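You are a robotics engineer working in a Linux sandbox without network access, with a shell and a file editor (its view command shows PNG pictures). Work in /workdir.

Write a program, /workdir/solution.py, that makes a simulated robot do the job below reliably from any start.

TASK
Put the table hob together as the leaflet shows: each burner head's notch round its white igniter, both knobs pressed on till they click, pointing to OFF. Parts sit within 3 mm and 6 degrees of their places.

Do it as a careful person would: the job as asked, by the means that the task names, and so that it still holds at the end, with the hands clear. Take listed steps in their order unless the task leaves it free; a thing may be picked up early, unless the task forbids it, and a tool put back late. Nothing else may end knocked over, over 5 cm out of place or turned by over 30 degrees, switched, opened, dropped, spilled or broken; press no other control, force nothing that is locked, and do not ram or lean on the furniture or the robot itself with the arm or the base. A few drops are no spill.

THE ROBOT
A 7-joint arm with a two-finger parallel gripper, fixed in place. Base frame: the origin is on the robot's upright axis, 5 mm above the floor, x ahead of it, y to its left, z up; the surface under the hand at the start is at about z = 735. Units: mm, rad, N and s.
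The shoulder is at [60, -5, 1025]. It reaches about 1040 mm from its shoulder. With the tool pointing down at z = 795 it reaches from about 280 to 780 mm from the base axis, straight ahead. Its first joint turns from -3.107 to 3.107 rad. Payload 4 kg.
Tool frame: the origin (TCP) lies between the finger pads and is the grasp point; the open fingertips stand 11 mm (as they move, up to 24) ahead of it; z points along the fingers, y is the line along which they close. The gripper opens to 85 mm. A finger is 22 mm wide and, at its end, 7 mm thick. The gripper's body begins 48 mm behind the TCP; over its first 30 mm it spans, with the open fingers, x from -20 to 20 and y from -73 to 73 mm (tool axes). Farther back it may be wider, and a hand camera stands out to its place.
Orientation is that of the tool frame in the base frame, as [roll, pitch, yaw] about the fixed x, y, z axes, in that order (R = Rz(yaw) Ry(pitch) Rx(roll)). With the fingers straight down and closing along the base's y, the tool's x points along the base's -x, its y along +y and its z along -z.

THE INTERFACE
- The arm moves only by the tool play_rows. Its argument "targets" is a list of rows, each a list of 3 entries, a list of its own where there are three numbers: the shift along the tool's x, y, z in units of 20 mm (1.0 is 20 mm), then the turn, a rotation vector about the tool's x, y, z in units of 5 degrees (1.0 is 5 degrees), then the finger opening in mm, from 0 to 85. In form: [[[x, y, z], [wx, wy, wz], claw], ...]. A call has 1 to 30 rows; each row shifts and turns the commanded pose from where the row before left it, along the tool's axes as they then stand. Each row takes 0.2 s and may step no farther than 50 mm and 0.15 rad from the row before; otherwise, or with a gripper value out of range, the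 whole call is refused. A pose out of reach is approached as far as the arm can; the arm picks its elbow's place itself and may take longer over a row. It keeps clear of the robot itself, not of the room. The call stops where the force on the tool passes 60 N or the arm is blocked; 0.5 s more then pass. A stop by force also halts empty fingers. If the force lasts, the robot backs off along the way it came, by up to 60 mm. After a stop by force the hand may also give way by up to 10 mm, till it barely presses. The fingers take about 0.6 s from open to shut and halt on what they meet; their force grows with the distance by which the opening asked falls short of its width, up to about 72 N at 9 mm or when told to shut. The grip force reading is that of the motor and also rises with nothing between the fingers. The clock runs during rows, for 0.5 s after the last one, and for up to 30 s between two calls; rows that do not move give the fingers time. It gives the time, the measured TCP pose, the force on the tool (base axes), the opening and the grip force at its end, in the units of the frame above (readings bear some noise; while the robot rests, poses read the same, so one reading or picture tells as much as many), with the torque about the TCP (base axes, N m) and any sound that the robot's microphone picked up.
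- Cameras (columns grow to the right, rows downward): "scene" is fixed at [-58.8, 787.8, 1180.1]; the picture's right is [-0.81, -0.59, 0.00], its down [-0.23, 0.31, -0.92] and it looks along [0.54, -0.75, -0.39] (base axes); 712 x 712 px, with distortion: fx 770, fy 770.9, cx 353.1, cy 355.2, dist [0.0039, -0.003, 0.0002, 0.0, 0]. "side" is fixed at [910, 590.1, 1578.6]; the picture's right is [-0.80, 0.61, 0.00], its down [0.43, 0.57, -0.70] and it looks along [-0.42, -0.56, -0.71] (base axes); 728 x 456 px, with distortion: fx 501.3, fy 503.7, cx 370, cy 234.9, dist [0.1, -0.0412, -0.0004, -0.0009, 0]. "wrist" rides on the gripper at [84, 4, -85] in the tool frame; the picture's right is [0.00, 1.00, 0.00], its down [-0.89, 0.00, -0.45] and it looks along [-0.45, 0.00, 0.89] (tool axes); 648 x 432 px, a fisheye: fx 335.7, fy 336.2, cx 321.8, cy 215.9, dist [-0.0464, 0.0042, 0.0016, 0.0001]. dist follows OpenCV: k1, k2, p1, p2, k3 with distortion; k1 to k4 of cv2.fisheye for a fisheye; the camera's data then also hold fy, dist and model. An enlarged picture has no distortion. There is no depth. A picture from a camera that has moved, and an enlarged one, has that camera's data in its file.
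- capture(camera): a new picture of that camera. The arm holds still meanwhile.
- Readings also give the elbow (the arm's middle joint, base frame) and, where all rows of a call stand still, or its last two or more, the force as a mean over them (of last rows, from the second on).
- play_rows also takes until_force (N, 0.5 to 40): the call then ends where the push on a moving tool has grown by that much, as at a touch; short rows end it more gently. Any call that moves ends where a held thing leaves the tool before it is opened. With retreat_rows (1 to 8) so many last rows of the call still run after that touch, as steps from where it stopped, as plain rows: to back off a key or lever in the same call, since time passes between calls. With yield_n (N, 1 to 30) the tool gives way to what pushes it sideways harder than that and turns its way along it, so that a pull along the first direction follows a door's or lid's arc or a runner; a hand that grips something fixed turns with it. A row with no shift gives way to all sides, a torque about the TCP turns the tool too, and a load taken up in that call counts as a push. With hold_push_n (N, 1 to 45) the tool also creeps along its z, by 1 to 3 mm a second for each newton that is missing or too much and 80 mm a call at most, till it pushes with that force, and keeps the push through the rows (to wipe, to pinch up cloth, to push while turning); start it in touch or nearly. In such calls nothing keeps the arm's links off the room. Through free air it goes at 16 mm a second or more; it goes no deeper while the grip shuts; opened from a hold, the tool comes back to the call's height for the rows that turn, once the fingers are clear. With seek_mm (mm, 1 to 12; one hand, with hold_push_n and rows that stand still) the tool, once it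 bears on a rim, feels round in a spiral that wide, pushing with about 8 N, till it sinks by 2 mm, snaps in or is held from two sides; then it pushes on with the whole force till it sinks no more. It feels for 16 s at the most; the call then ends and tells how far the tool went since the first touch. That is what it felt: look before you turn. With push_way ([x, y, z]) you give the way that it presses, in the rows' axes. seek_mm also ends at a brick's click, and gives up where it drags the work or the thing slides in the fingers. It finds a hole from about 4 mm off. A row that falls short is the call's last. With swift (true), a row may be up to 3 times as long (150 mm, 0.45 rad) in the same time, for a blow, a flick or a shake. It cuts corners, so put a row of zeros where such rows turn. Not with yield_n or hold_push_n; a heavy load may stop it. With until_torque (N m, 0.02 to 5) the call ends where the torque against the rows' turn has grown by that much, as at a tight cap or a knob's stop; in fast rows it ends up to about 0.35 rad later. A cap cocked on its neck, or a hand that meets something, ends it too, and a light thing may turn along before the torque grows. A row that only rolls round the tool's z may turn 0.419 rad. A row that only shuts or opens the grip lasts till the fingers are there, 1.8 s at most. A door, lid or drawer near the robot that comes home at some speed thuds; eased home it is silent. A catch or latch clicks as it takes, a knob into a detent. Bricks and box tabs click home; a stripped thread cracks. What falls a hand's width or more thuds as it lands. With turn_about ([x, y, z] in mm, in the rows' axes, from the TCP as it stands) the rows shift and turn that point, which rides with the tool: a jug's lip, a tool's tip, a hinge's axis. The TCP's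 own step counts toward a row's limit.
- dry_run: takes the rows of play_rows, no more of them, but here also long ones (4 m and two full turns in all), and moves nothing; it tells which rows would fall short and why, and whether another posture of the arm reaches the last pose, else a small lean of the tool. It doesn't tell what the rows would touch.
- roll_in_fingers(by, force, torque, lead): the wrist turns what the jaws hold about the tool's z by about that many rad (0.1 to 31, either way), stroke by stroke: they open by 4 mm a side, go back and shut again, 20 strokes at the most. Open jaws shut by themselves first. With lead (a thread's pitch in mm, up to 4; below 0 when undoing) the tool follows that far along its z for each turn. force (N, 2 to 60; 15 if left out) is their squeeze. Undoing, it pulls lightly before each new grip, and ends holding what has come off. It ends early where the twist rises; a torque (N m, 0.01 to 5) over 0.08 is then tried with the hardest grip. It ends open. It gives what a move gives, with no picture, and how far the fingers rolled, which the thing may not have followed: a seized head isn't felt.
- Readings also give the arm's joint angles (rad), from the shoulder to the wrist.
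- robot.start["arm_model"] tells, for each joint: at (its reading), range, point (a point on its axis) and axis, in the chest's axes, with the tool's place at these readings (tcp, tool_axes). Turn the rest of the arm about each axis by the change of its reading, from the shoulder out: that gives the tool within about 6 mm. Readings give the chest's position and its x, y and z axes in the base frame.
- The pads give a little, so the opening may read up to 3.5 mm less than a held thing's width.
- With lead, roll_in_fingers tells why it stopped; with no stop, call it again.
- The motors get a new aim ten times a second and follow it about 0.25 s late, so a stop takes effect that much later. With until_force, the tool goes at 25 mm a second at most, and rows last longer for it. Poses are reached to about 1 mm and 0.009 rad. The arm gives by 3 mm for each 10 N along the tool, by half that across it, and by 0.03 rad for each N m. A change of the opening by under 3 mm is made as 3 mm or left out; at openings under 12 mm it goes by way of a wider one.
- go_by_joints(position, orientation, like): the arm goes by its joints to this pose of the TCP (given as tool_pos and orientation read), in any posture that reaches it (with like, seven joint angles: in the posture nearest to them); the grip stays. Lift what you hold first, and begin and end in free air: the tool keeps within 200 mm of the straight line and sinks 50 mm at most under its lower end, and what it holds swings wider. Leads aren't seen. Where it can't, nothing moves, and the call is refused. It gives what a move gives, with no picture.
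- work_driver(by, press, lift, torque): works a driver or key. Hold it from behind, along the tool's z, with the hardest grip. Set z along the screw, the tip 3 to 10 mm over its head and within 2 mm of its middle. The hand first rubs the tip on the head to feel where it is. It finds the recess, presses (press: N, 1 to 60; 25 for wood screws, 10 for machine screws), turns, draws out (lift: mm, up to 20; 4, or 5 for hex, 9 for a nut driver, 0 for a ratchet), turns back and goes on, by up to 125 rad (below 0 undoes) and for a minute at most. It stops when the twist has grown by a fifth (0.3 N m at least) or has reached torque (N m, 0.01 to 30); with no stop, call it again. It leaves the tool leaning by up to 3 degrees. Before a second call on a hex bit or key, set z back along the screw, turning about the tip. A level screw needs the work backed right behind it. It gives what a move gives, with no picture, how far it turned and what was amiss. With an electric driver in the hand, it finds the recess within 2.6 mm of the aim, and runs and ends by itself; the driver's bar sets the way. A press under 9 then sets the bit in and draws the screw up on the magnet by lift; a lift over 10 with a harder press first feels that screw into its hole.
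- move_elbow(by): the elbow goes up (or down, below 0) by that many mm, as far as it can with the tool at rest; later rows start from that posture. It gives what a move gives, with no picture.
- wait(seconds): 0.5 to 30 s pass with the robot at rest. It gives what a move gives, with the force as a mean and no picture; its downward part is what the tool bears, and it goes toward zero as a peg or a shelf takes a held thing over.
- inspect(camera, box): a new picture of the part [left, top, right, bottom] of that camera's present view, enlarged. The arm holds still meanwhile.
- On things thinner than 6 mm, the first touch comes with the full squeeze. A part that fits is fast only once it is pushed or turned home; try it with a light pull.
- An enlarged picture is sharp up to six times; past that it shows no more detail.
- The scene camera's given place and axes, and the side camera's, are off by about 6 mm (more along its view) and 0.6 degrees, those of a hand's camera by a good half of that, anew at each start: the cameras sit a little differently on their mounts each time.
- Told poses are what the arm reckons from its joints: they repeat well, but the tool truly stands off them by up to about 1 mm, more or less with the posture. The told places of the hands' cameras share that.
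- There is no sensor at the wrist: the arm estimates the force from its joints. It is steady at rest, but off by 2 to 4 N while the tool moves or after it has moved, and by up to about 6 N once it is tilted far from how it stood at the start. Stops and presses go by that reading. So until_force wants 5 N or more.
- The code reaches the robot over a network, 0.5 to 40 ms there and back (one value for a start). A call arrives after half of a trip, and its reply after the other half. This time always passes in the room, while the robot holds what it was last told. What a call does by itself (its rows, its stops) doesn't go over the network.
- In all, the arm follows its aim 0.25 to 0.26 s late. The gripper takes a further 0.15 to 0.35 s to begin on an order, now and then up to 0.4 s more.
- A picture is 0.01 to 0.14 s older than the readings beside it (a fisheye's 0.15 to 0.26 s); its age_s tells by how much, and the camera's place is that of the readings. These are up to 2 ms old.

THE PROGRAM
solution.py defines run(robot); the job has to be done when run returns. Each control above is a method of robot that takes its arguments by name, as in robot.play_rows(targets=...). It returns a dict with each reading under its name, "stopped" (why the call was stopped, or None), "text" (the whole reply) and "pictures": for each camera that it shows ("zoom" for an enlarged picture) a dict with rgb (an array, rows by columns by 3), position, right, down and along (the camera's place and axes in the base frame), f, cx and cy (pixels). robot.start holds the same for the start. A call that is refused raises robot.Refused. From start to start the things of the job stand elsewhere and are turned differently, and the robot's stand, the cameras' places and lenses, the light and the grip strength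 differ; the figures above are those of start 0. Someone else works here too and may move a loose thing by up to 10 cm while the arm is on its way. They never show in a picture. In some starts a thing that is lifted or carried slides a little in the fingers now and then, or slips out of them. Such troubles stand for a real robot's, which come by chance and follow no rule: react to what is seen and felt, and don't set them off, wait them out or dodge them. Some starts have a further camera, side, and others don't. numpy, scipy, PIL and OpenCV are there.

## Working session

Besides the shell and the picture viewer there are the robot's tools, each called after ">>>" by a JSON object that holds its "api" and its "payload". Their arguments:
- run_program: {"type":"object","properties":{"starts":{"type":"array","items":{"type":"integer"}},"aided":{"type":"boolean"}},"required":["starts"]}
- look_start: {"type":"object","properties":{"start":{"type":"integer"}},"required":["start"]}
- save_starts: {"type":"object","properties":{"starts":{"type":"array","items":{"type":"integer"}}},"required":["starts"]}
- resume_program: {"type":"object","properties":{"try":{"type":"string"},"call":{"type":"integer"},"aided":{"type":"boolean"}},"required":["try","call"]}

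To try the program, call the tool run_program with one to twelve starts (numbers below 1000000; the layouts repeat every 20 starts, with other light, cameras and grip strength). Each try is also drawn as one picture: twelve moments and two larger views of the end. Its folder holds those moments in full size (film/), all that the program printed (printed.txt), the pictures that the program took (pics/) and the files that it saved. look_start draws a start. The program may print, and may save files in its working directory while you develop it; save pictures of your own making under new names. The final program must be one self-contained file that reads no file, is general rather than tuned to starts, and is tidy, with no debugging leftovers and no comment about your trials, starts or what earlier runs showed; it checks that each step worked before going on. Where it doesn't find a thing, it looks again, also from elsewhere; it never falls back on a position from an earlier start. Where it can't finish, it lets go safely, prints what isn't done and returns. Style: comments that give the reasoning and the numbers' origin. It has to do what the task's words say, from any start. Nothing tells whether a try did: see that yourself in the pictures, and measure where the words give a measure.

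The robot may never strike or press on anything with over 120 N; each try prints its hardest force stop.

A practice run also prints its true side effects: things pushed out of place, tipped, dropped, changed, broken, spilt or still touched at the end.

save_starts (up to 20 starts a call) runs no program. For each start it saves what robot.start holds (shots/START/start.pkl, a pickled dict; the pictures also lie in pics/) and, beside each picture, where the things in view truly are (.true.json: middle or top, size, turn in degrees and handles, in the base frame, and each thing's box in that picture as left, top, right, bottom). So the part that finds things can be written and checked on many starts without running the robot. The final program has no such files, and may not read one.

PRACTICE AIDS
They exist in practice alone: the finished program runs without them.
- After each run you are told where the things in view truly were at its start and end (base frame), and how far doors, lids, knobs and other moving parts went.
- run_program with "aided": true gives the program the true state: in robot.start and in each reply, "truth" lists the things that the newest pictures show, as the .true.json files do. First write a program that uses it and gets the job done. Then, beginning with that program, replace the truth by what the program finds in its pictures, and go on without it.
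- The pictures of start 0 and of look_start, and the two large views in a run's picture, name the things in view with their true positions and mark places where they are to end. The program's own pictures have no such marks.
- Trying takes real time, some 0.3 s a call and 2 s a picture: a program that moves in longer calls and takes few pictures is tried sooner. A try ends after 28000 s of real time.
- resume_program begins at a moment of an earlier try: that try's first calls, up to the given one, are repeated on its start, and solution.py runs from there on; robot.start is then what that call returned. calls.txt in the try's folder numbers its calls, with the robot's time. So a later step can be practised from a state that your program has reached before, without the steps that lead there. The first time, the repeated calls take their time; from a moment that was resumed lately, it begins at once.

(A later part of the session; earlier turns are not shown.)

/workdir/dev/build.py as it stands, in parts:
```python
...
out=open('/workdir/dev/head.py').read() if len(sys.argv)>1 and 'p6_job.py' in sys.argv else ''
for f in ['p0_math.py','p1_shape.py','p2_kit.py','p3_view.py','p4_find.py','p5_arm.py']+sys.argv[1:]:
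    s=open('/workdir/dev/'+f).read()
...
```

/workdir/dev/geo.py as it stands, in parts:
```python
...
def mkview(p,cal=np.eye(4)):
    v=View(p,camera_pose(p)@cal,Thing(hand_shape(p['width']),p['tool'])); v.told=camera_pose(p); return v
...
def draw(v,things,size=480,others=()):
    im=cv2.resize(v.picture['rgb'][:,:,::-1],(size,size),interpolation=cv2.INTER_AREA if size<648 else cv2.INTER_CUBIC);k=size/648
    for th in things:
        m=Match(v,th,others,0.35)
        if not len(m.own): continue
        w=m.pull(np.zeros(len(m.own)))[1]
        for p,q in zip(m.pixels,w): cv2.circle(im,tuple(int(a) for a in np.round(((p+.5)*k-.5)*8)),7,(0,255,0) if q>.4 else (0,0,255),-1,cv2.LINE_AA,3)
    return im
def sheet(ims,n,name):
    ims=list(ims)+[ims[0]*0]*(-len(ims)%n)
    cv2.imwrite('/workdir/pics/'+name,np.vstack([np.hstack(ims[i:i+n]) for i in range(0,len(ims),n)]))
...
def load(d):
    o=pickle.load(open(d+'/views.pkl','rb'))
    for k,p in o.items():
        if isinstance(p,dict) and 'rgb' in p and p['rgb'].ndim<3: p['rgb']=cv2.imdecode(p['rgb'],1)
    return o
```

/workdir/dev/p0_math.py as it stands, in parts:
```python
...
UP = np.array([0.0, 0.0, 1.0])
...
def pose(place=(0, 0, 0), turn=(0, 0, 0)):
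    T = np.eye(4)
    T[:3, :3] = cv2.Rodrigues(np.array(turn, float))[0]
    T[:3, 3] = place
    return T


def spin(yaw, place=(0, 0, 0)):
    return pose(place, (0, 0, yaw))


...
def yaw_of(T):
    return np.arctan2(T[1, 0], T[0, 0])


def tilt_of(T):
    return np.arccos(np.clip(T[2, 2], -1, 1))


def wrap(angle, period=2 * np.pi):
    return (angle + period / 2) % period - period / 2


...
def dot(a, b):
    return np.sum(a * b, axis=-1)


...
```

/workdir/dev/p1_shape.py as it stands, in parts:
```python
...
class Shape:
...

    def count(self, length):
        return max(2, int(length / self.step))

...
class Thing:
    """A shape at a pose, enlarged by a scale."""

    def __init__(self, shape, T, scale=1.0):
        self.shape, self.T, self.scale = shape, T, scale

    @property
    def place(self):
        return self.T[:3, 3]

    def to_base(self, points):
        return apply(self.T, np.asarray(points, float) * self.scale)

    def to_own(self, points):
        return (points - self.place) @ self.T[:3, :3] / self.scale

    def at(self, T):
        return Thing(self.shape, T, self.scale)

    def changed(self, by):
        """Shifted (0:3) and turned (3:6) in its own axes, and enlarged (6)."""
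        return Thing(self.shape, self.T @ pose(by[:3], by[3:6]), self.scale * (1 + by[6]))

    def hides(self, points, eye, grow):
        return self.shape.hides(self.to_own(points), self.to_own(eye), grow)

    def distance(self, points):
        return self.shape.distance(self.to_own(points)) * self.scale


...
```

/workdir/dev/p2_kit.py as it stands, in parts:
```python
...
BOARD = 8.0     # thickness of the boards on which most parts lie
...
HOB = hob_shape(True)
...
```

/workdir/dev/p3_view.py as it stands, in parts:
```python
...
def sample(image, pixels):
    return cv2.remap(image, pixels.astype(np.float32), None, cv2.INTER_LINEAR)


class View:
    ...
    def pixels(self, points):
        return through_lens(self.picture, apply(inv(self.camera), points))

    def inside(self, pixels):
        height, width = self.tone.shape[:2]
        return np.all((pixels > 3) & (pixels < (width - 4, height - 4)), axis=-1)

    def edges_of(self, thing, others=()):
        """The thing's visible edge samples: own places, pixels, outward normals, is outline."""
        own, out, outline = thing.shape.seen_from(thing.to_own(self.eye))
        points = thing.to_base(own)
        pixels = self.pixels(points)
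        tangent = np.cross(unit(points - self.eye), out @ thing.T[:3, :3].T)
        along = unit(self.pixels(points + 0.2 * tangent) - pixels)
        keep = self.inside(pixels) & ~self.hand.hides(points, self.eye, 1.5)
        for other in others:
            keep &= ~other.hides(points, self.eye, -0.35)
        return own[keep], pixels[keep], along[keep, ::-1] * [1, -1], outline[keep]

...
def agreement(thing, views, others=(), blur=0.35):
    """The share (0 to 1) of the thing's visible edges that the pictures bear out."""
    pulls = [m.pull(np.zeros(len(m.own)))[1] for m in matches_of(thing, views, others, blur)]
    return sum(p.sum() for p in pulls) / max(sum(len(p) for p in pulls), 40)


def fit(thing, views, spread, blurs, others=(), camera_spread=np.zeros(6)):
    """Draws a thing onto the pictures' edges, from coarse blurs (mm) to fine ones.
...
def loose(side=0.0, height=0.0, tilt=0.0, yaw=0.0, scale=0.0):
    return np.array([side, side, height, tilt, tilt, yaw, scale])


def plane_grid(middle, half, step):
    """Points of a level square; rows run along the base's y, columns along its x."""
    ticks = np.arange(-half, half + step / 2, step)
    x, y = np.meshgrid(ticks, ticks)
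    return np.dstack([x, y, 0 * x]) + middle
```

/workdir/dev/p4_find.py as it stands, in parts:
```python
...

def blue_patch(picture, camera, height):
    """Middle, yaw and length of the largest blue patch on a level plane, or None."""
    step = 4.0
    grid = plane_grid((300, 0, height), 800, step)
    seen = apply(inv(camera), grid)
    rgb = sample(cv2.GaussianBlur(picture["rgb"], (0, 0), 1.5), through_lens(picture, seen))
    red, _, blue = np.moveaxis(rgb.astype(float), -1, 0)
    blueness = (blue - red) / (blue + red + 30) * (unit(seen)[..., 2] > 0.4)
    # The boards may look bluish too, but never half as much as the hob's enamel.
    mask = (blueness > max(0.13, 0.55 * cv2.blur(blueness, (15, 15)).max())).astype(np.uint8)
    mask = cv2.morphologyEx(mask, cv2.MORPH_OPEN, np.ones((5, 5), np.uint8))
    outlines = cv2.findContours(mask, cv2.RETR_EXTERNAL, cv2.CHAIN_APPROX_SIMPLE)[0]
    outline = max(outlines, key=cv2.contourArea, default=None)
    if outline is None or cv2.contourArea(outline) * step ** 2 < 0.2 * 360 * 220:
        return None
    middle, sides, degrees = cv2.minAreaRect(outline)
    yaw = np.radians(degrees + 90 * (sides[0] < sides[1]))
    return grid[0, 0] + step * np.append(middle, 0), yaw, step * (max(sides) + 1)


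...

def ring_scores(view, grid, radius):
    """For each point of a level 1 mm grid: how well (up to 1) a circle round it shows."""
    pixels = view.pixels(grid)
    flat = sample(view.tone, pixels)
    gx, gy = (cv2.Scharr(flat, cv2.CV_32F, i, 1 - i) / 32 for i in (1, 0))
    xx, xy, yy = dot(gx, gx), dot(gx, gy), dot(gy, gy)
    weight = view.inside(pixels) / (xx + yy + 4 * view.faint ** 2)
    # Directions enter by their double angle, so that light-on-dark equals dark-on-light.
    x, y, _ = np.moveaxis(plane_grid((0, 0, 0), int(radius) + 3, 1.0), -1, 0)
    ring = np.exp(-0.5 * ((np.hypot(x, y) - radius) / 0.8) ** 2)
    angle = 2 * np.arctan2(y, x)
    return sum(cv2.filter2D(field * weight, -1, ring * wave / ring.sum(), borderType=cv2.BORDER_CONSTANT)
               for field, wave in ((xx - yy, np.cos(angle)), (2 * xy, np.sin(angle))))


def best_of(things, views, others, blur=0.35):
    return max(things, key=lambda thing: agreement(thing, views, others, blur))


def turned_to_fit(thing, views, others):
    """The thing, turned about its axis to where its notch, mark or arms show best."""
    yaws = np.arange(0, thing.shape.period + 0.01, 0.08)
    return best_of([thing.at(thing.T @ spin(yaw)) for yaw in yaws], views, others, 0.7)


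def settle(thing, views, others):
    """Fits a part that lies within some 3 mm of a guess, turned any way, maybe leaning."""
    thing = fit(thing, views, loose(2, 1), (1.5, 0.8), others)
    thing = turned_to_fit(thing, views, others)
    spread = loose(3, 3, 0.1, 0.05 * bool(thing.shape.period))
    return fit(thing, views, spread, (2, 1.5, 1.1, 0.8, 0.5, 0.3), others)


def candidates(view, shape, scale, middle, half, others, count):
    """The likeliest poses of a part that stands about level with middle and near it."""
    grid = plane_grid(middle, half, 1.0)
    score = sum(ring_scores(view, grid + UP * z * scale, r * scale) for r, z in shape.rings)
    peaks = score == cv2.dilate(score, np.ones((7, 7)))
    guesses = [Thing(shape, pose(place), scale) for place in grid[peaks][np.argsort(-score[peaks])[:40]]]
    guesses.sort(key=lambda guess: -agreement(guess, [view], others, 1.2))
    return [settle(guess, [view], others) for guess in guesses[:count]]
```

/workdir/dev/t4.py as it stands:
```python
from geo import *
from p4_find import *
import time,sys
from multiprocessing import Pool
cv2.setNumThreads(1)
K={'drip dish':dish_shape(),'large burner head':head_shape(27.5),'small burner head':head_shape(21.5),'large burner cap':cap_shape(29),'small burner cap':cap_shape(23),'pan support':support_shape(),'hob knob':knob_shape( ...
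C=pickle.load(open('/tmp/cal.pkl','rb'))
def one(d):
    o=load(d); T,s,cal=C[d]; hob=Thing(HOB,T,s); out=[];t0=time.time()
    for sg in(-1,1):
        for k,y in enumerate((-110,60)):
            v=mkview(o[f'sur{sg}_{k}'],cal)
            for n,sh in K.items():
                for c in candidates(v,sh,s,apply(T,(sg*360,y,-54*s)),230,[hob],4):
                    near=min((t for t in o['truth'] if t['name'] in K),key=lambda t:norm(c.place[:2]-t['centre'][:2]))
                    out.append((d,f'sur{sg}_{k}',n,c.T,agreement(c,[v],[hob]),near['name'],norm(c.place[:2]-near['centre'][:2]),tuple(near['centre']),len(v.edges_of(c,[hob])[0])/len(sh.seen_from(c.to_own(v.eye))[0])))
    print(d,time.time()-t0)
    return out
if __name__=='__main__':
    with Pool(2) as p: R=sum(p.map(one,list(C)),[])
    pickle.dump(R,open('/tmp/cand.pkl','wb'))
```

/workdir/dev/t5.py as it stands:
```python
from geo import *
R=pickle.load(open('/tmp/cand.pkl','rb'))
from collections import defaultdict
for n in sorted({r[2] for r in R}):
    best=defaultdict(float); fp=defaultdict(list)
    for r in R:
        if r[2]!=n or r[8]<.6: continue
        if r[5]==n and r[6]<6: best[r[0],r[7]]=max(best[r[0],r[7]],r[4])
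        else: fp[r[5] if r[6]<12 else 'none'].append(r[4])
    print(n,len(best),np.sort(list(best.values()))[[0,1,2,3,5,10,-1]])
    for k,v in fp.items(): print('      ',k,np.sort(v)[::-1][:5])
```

View /workdir/pics/o.jpg

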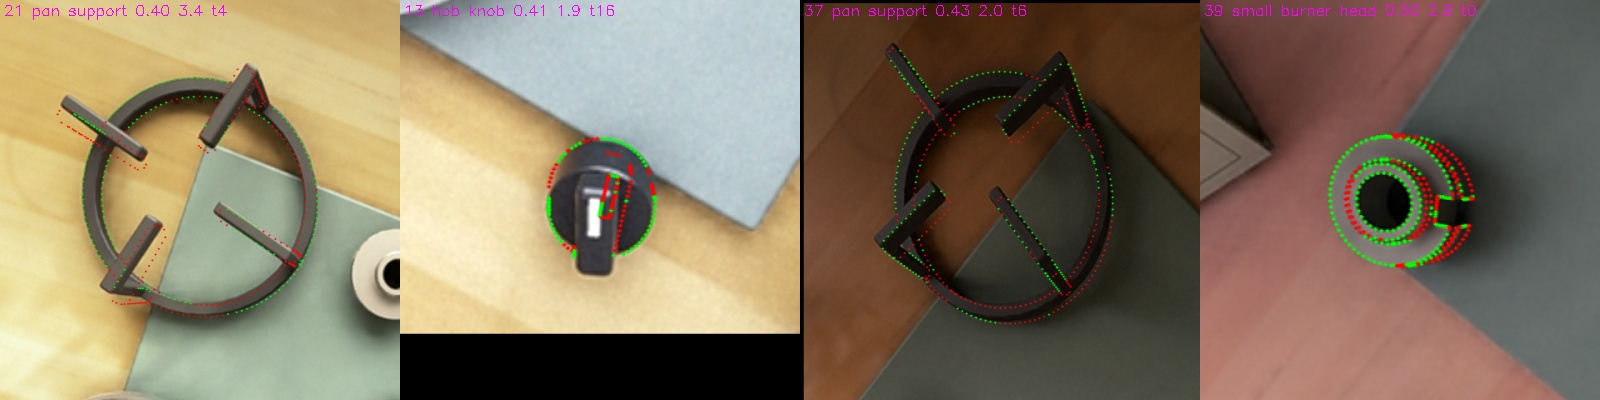

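```bash
cd /workdir/dev; python3 - <<'E'
s=open('p1_shape.py').read()
s=s.replace("""    def count(self, length):
""","""    @property
    def radius(self):
        return max(r for r, _ in self.rings)

    @property
    def height(self):
        return max([z for _, z in self.rings] + [T[2, 3] + half[2] for T, half in self.boxes])

    def count(self, length):
""")
s=s.replace("""    def to_base(self, points):
""","""    @property
    def radius(self):
        return self.shape.radius * self.scale

    @property
    def middle(self):
        return self.to_base(UP * self.shape.height / 2)

    @property
    def points(self):
        return self.to_base(self.shape.edges[:, :3])

    def to_base(self, points):
""")
open('p1_shape.py','w').write(s)
s=open('p4_find.py').read()
s+='''

def examine(thing, views, others):
    """A thorough fit, also from the leans that a part has with one side on a board."""
    lean = min(BOARD / (1.3 * thing.shape.radius), 0.26)
    leans = [(0, 0, 0)] + [(lean * np.cos(way), lean * np.sin(way), 0) for way in np.arange(8) * np.pi / 4]
    pivot = UP * np.mean([z for _, z in thing.shape.rings])
    guesses = [thing.at(pose(thing.to_base(pivot), turn) @ pose(-pivot * thing.scale)) for turn in leans]
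    fits = [settle(guess, views, others) for guess in guesses] + [refine(thing, views, others)]
    return refine(best_of(fits, views, others), views, others)
'''
s=s.replace('''def settle(''','''def refine(thing, views, others, blurs=(1.1, 0.8, 0.5, 0.3, 0.2)):
    return fit(thing, views, loose(3, 3, 0.1, 0.05 * bool(thing.shape.period)), blurs, others)


def settle(''').replace('''    thing = turned_to_fit(thing, views, others)
    spread = loose(3, 3, 0.1, 0.05 * bool(thing.shape.period))
    return fit(thing, views, spread, (2, 1.5, 1.1, 0.8, 0.5, 0.3), others)
''','''    return refine(turned_to_fit(thing, views, others), views, others, (2, 1.5, 1.1, 0.8, 0.5, 0.3))
''')
open('p4_find.py','w').write(s)
E
cat > t7.py <<'E'
from t4 import *
def one(d):
    o=load(d); T,s,cal=C[d]; hob=Thing(HOB,T,s); out=[]
    for k,p in o.items():
        if not k.startswith('part') or p['t']['name'] not in K: continue
        t=p['t']; v=mkview(p,cal); sh=K[t['name']];t0=time.time()
        c=best_of(candidates(v,sh,s,np.r_[t['centre'][:2],hob.place[2]-54*s],sh.radius+25,[hob],3),[v],[hob])
        c=examine(c,[v],[hob])
        out.append((d,k,t['name'],c.T,agreement(c,[v],[hob]),c.middle-t['centre'],np.degrees(wrap(yaw_of(c.T)-np.radians(t['yaw']),sh.period)) if sh.period else 0,np.degrees(tilt_of(c.T))-t['tilt'],time.time()-t0))
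    return out
if __name__=='__main__':
    with Pool(2) as p: R=sum(p.map(one,list(C)),[])
    pickle.dump(R,open('/tmp/close.pkl','wb'))
    ims=[]
    for n in K:
        rs=[r for r in R if r[2]==n]; E=np.array([[*r[5],r[6],r[7]] for r in rs])
        print(n,np.sort([r[4] for r in rs])[[0,1,2,10,-1]],E.mean(0),E.std(0),np.abs(E).max(0),np.mean([r[8] for r in rs]))
        for r in rs:
            if norm(r[5])>4.5 or abs(r[6])>3 or abs(r[7])>3.5 or r[4]<.45:
                o=load(r[0]); T,s,cal=C[r[0]]; im=draw(mkview(o[r[1]],cal),[Thing(K[n],r[3],s)],380); cv2.putText(im,f'{r[0][-2:]} {r[4]:.2f} {r[5].round(1)} {r[6]:.0f} {r[7]:.0f}',(3,15),0,.5,(255,0,255),1); ims.append(im)
    print(len(ims)); sheet(ims[:20],5,'o.jpg')
E
export OMP_NUM_THREADS=1 OPENBLAS_NUM_THREADS=1; time python3 t7.py
```

```text
drip dish [0.58 0.79 0.81 0.83 0.92] [-0.11 -0.15 -0.21  0.    0.79] [0.61 0.86 0.87 0.   1.97] [ 1.8   2.53  2.24  0.   12.91] 0.659311693906784
large burner head [0.74 0.81 0.81 0.86 0.89] [ 0.17 -0.24  0.42 -0.12  0.77] [0.62 0.6  0.57 0.34 0.26] [1.23 1.16 2.15 0.67 1.45] 3.504907715320587
small burner head [0.73 0.78 0.79 0.83 0.88] [-0.06 -0.26 -0.15 -0.02  0.6 ] [0.62 0.66 0.67 0.47 0.18] [1.58 1.6  1.16 1.37 0.99] 3.4591698050498962
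large burner cap [0.51 0.72 0.74 0.8  0.85] [-0.2  -0.4  -1.    0.    3.97] [0.76 0.48 1.26 0.   2.77] [1.9  1.54 3.33 0.   8.27] 0.4007871985435486
small burner cap [0.72 0.74 0.75 0.85 0.92] [-0.32 -0.29 -0.78  0.    5.02] [0.58 0.66 0.71 0.   3.02] [1.54 1.63 2.13 0.   9.71] 0.39908885955810547
pan support [0.2  0.32 0.36 0.62 0.73] [-2.46  1.97 -0.84  0.05  0.6 ] [14.15 13.36  2.96  1.25  1.54] [90.67 85.2  12.86  7.24  8.56] 1.5130232453346253
hob knob [0.78 0.78 0.82 0.85 0.91] [-0.14 -0.25 -0.08 -0.34  0.58] [0.62 0.59 0.88 0.88 0.23] [1.59 1.56 2.73 1.72 1.03] 2.2615077972412108
25
real	3m13.845s
user	5m43.557s
sys	0m0.638s
```

View /workdir/pics/o.jpg

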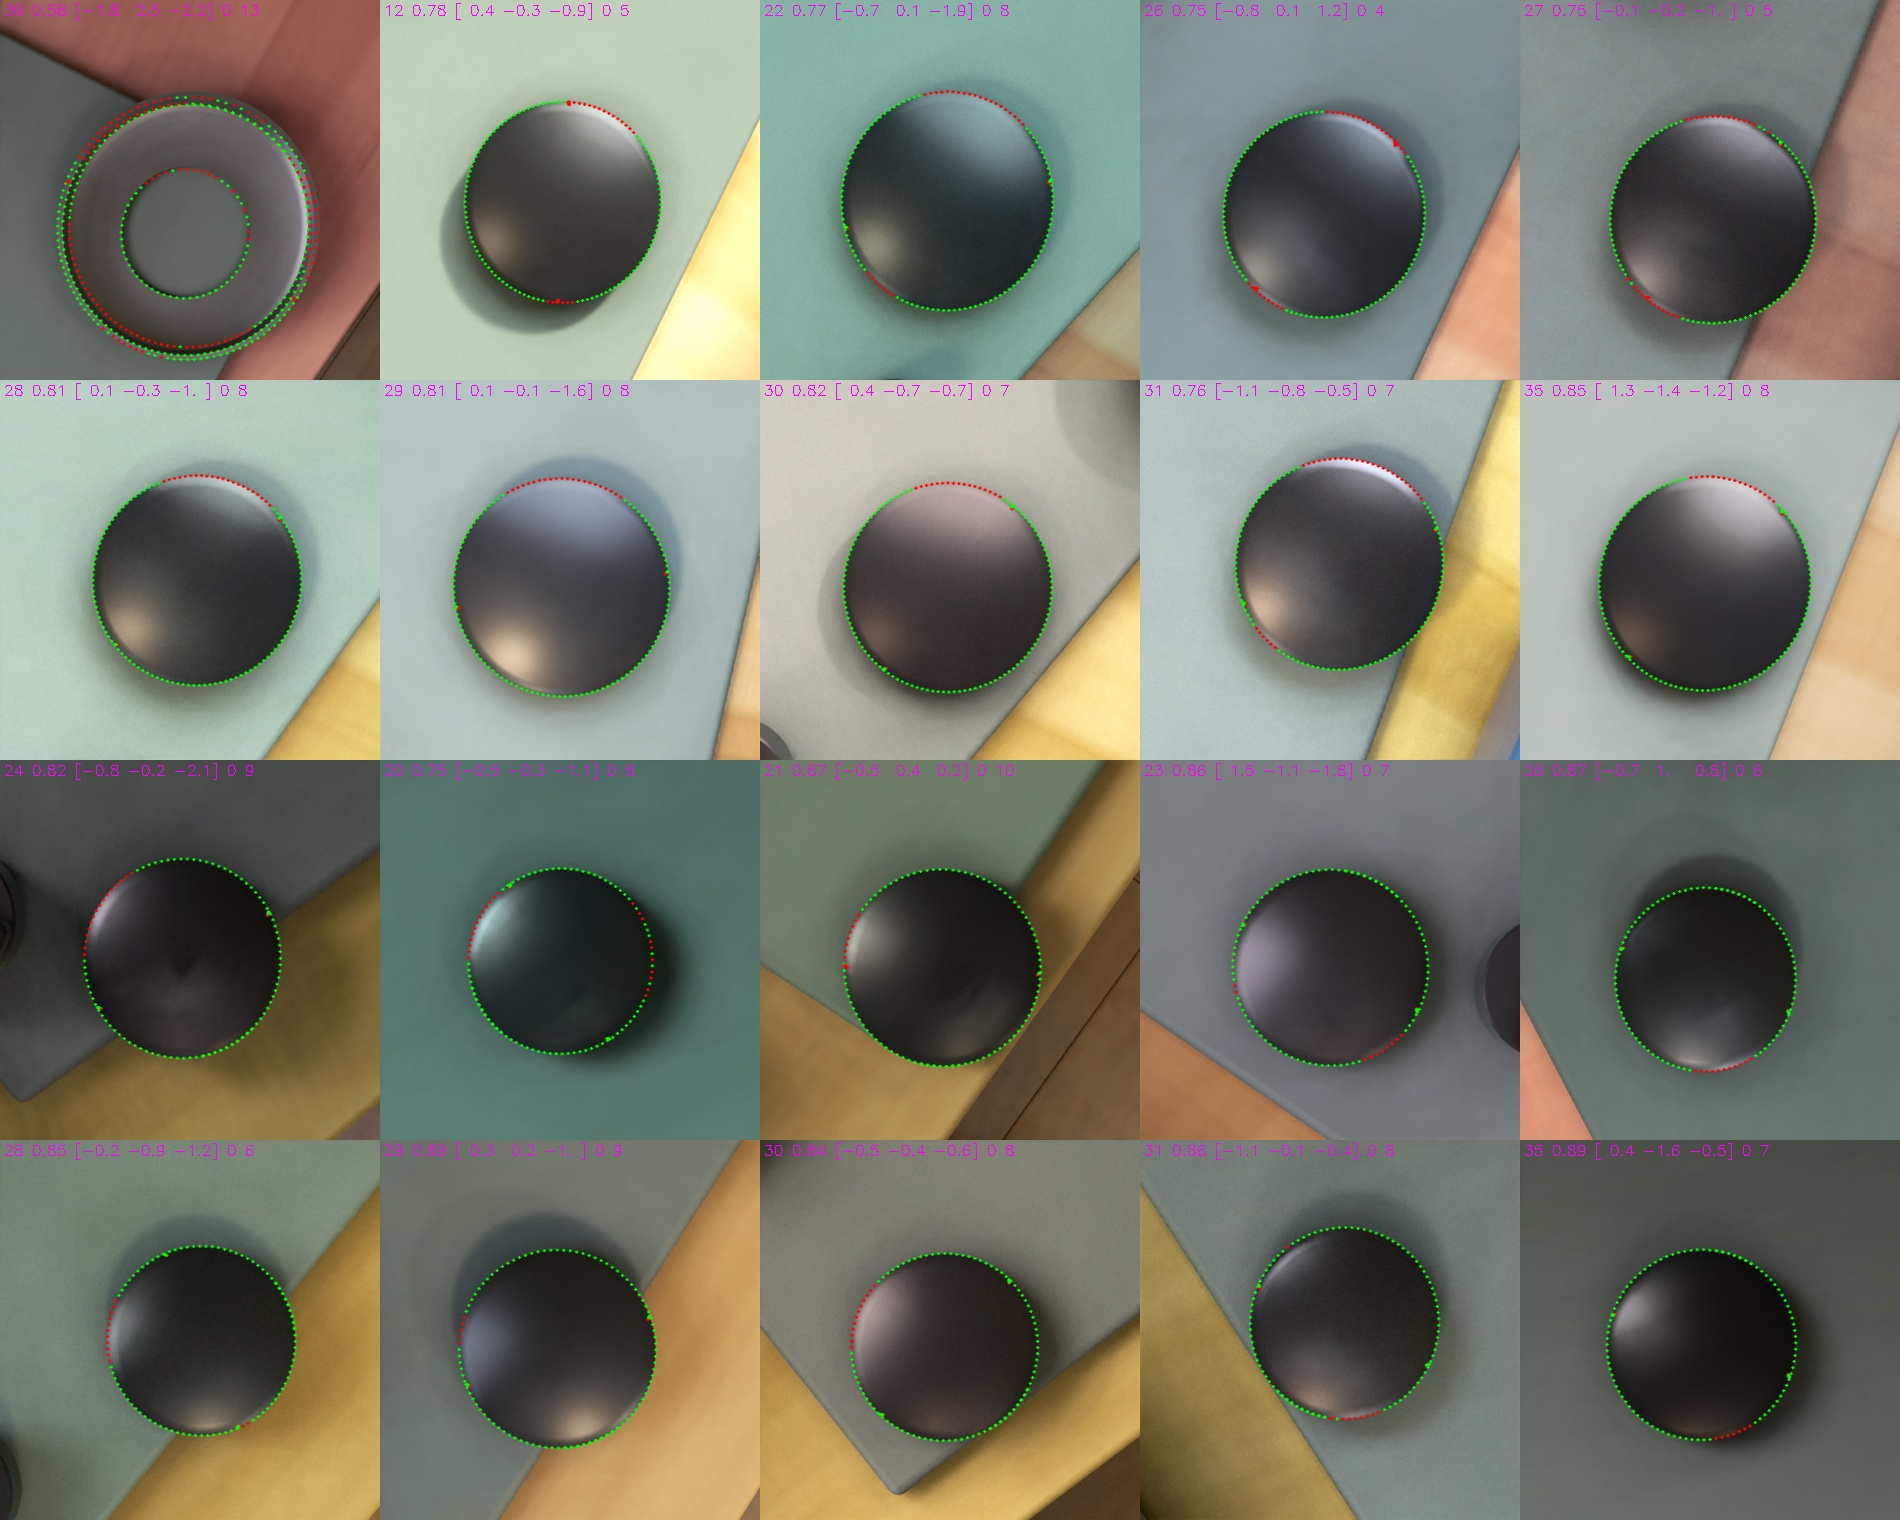

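```bash
cd /workdir/dev; cat > t8.py <<'E'
from t4 import *
R=pickle.load(open('/tmp/close.pkl','rb'));ims=[]
for r in sorted([r for r in R if r[2]=='pan support'],key=lambda r:r[4])[:6]:
    o=load(r[0]); T,s,cal=C[r[0]]; im=draw(mkview(o[r[1]],cal),[Thing(K[r[2]],r[3],s)],520); cv2.putText(im,f'{r[0][-2:]} {r[1]} {r[4]:.2f} {r[5].round(1)} {r[6]:.0f} {r[7]:.0f}',(3,15),0,.5,(255,0,255),1); ims.append(im)
sheet(ims,3,'o.jpg')
E
python3 t8.py
```

```text
(no output)
```

View /workdir/pics/o.jpg

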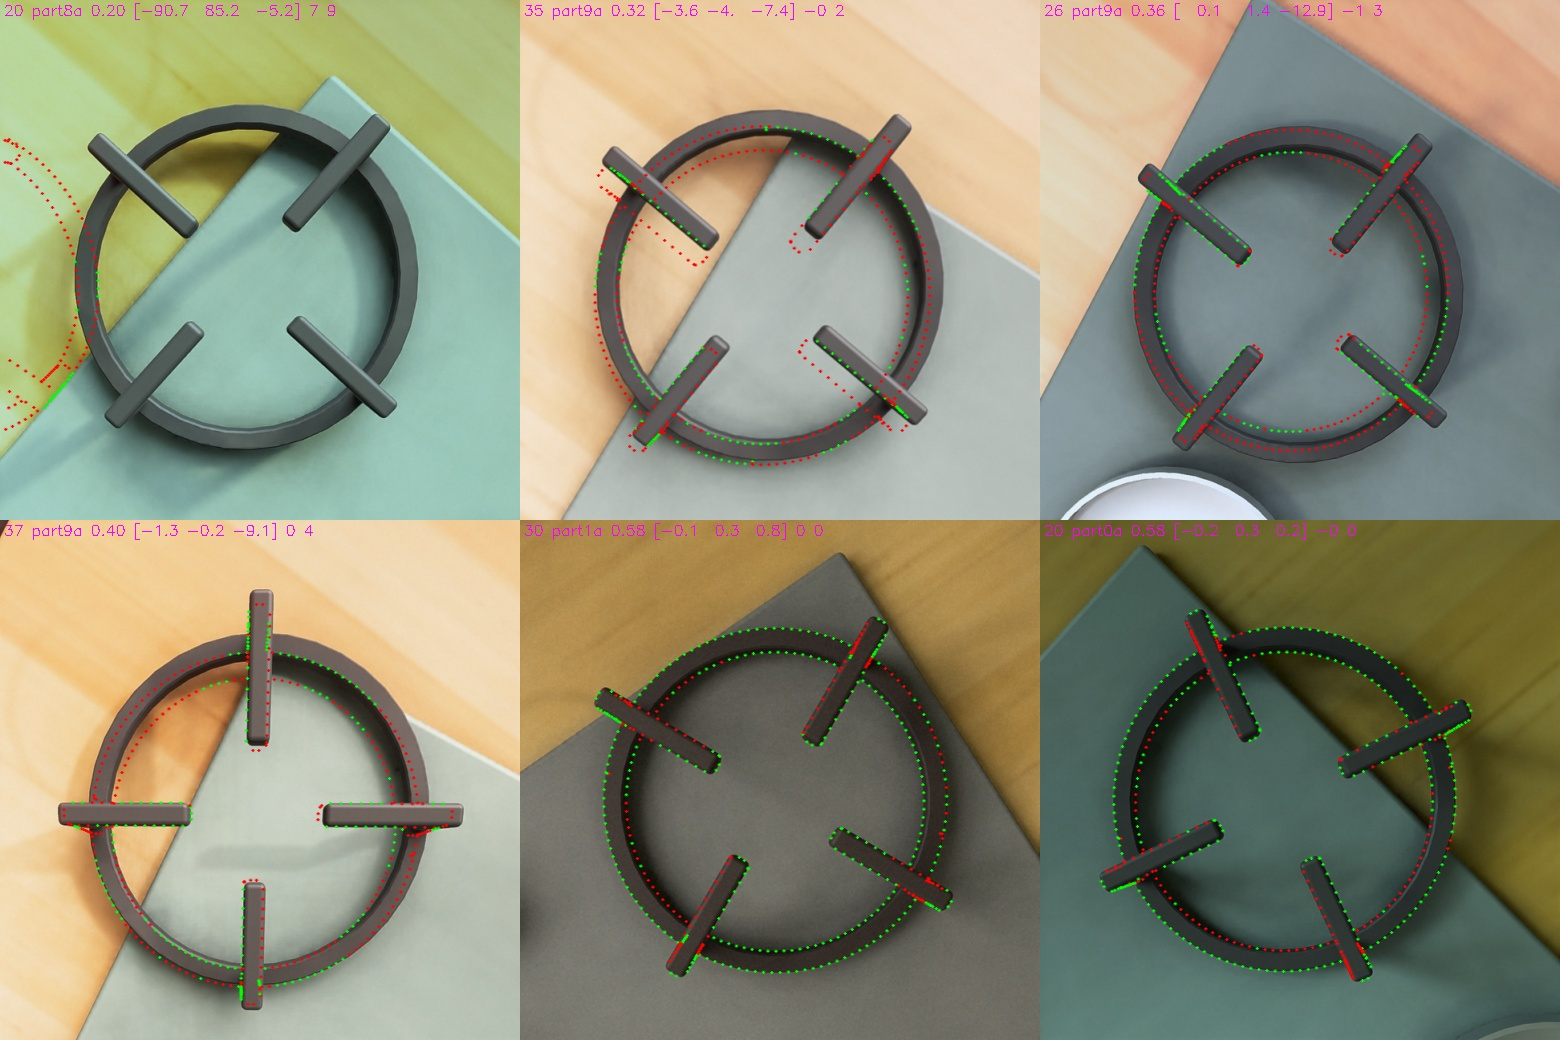

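```bash
cd /workdir/dev; python3 - <<'E'
s=open('p4_find.py').read()
i=s.index('def candidates('); j=s.index('def examine(')
s=s[:i]+'''def candidates(view, shape, scale, middle, half, others, count):
    """The likeliest poses of a part that stands near middle, up to 5 mm higher or lower."""
    grid = plane_grid(middle, half, 1.0)
    score = sum(ring_scores(view, grid + UP * z * scale, r * scale) for r, z in shape.rings)
    peaks = score == cv2.dilate(score, np.ones((7, 7)))
    guesses = [Thing(shape, pose(place + (view.eye - place) * rise / (view.eye - place)[2]), scale)
               for place in grid[peaks][np.argsort(-score[peaks])[:30]] for rise in (-BOARD / 2, BOARD / 2)]
    guesses = sorted(filter(view.shows, guesses), key=lambda guess: -agreement(guess, [view], others, 1.2))
    return [settle(guess, [view], others) for guess in guesses[:count]]


'''+s[j:]
s=s.replace("int(radius) + 3, 1.0","int(radius) + 4, 1.0").replace("- radius) / 0.8) ** 2)","- radius) / (0.6 + 0.012 * radius)) ** 2)")
open('p4_find.py','w').write(s)
s=open('p3_view.py').read()
s=s.replace('''    def edges_of(''','''    def shows(self, thing):
        return self.inside(self.pixels(thing.points)).mean() > 0.8

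    def edges_of(''')
open('p3_view.py','w').write(s)
E
sed -i "s/p\['t'\]\['name'\] not in K: continue/p['t']['name'] not in K or not any(a in p['t']['name'] for a in sys.argv[1:]): continue/; s/\[hob\],3)/[hob],5)/" t7.py
export OMP_NUM_THREADS=1 OPENBLAS_NUM_THREADS=1; python3 t7.py supp dish 2>&1 | head -3; sed -i 's/        rs=\[r for r in R if r\[2\]==n\]; E=/        rs=[r for r in R if r[2]==n]\n        if not rs: continue\n        E=/' t7.py;  python3 t7.py supp 2>&1 | head -3
```

```text
drip dish [0.79 0.81 0.81 0.84 0.92] [-0.11 -0.22 -0.19  0.    0.48] [0.63 0.75 0.83 0.   0.35] [1.95 1.85 2.05 0.   1.17] 0.6621719896793365
Traceback (most recent call last):
  File "/workdir/dev/t7.py", line 17, in <module>
pan support [0.32 0.33 0.36 0.61 0.73] [-0.31 -0.33 -0.69 -0.11  0.7 ] [1.4  1.02 3.21 0.48 1.44] [ 6.92  4.26 14.3   1.25  5.67] 1.7218182325363158
5
```

```bash
cd /workdir/dev; cat > t9.py <<'E'
from t4 import *
R=pickle.load(open('/tmp/close.pkl','rb'));ims=[]
for r in sorted([r for r in R if r[2]=='pan support'],key=lambda r:r[4])[:5]:
    o=load(r[0]); T,s,cal=C[r[0]]; v=mkview(o[r[1]],cal); t=o[r[1]]['t']; sh=K[r[2]]; hob=Thing(HOB,T,s)
    m=np.r_[t['centre'][:2],hob.place[2]-54*s]; grid=plane_grid(m,20,1.)
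    sc=[ring_scores(v,plane_grid(m,110,1.)+UP*z*s,rr*s)[90:-90,90:-90] for rr,z in sh.rings]
    ims+=[cv2.resize(np.clip(x*300,0,255).astype(np.uint8),(205,205),interpolation=0) for x in sc+[sum(sc)/4]]
    print(r[0],t['tilt'],v.faint,[( (c.place-m).round(0),round(agreement(c,[v]),2)) for c in candidates(v,sh,s,m,96,[hob],5)])
sheet(ims,5,'o.jpg')
E
python3 t9.py
```

```text
../runs/006_start26 0 0.13333525 [(array([  5.,  -2., -10.]), np.float64(0.28)), (array([ 6., -4.,  0.]), np.float64(0.26)), (array([-7., -2.,  6.]), np.float64(0.27)), (array([-4., -0., -9.]), np.float64(0.28)), (array([27., 14.,  3.]), np.float64(0.05))]
../runs/007_start37 0 0.1313602 [(array([-7., -4.,  7.]), np.float64(0.32)), (array([-8., -5., -0.]), np.float64(0.27)), (array([ 20., -26.,  -3.]), np.float64(0.05)), (array([ 21., -21.,   3.]), np.float64(0.05)), (array([-12.,  35.,   4.]), np.float64(0.07))]
../runs/007_start39 0 0.13749127 [(array([-6., -1., -4.]), np.float64(0.31)), (array([-6., -1., -3.]), np.float64(0.31)), (array([ -2., -43.,  -5.]), np.float64(0.05)), (array([  1., -45.,   5.]), np.float64(0.06)), (array([  4., -58.,   4.]), np.float64(0.09))]
../runs/006_start12 0 0.14723907 [(array([-11., -10.,  -3.]), np.float64(0.19)), (array([-7., -6.,  2.]), np.float64(0.19)), (array([ 20., -26.,  -5.]), np.float64(0.06)), (array([ 22., -27.,   4.]), np.float64(0.06)), (array([ 3., 51.,  3.]), np.float64(0.04))]
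../runs/006_start20 0 0.13920431 [(array([-9., -2., -3.]), np.float64(0.14)), (array([-7., -4.,  6.]), np.float64(0.21)), (array([ 17., -30.,  -5.]), np.float64(0.06)), (array([ 15., -30.,   4.]), np.float64(0.06)), (array([ 26., -30.,   5.]), np.float64(0.07))]
```

```bash
cd /workdir/dev; python3 - <<'E'
s=open('p4_find.py').read()
i=s.index('def ring_scores('); j=s.index('def best_of(')
s=s[:i]+'''def ring_scores(view, grid, radius):
    """For each point of a level 1 mm grid: how well a circle round it shows."""
    pixels = view.pixels(grid)
    flat = sample(view.tone, pixels)
    flat -= cv2.GaussianBlur(flat, (0, 0), 2.0)     # soft shadows and shading drop out
    gx, gy = (cv2.Scharr(flat, cv2.CV_32F, i, 1 - i) / 32 for i in (1, 0))
    xx, xy, yy = dot(gx, gx), dot(gx, gy), dot(gy, gy)
    weight = view.inside(pixels) / (xx + yy + 9 * view.faint ** 2)
    x, y, _ = np.moveaxis(plane_grid((0, 0, 0), int(radius) + 4, 1.0), -1, 0)
    ring = np.exp(-0.5 * ((np.hypot(x, y) - radius) / (0.6 + 0.012 * radius)) ** 2)
    # Directions enter by their double angle, so that light-on-dark equals dark-on-light.
    angle = 2 * np.arctan2(y, x)
    return sum(cv2.filter2D(field * weight, -1, ring * wave / ring.sum(), borderType=cv2.BORDER_CONSTANT)
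               for field, wave in ((xx - yy, np.cos(angle)), (2 * xy, np.sin(angle))))


'''+s[j:]
i=s.index('def examine(')
s=s[:i]+'''def examine(thing, views, others):
    """A thorough fit: from the leans that one side on a board gives, then from all round."""
    lean = min(BOARD / (1.3 * thing.shape.radius), 0.26)
    ways = [spin(yaw)[:3, 0] for yaw in np.arange(8) * np.pi / 4]
    pivot = UP * np.mean([z for _, z in thing.shape.rings])
    guesses = [thing.at(pose(thing.to_base(pivot), lean * way) @ pose(-pivot * thing.scale))
               for way in [0 * UP] + ways]
    fits = [settle(guess, views, others) for guess in guesses] + [refine(thing, views, others)]
    thing = best_of(fits, views, others)
    fits = [refine(thing.at(pose(4 * way) @ thing.T), views, others, COARSE) for way in ways + [UP, -UP]]
    return refine(best_of([thing] + fits, views, others), views, others)
'''
s=s.replace("def refine(thing, views, others, blurs=(1.1, 0.8, 0.5, 0.3, 0.2)):","def refine(thing, views, others, blurs=FINE):").replace("others, (2, 1.5, 1.1, 0.8, 0.5, 0.3))","others, COARSE)")
s=s.replace('''def blue_patch(''','''COARSE = (2, 1.5, 1.1, 0.8, 0.5, 0.3)    # blurs for a guess that is up to 4 mm off
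FINE = (1.1, 0.8, 0.5, 0.3, 0.2)         # and for one that is up to 2 mm off


def blue_patch(''',1)
open('p4_find.py','w').write(s)
E
export OMP_NUM_THREADS=1 OPENBLAS_NUM_THREADS=1; python3 t7.py supp dish 2>&1 | head -3;  python3 t4.py | tail -1; python3 t5.py | grep -v "^  "
```

```text
drip dish [0.79 0.81 0.81 0.84 0.92] [-0.11 -0.22 -0.19  0.    0.48] [0.63 0.75 0.83 0.   0.35] [1.95 1.85 2.05 0.   1.17] 0.9294846475124359
pan support [0.58 0.58 0.59 0.62 0.73] [-0.04 -0.13  0.09 -0.13  0.21] [0.62 0.74 1.16 0.5  0.33] [1.69 2.31 3.41 1.25 0.72] 1.9359779894351958
0
../runs/007_start39 21.77096176147461
drip dish 40 [0.61 0.62 0.63 0.65 0.66 0.68 0.85]
hob knob 39 [0.57 0.58 0.64 0.65 0.66 0.68 0.82]
large burner cap 20 [0.64 0.72 0.75 0.76 0.78 0.81 0.91]
large burner head 20 [0.53 0.56 0.58 0.58 0.58 0.6  0.72]
pan support 40 [0.43 0.6  0.62 0.63 0.63 0.68 0.81]
small burner cap 20 [0.64 0.69 0.72 0.74 0.75 0.78 0.91]
small burner head 20 [0.53 0.54 0.54 0.55 0.57 0.6  0.69]
```

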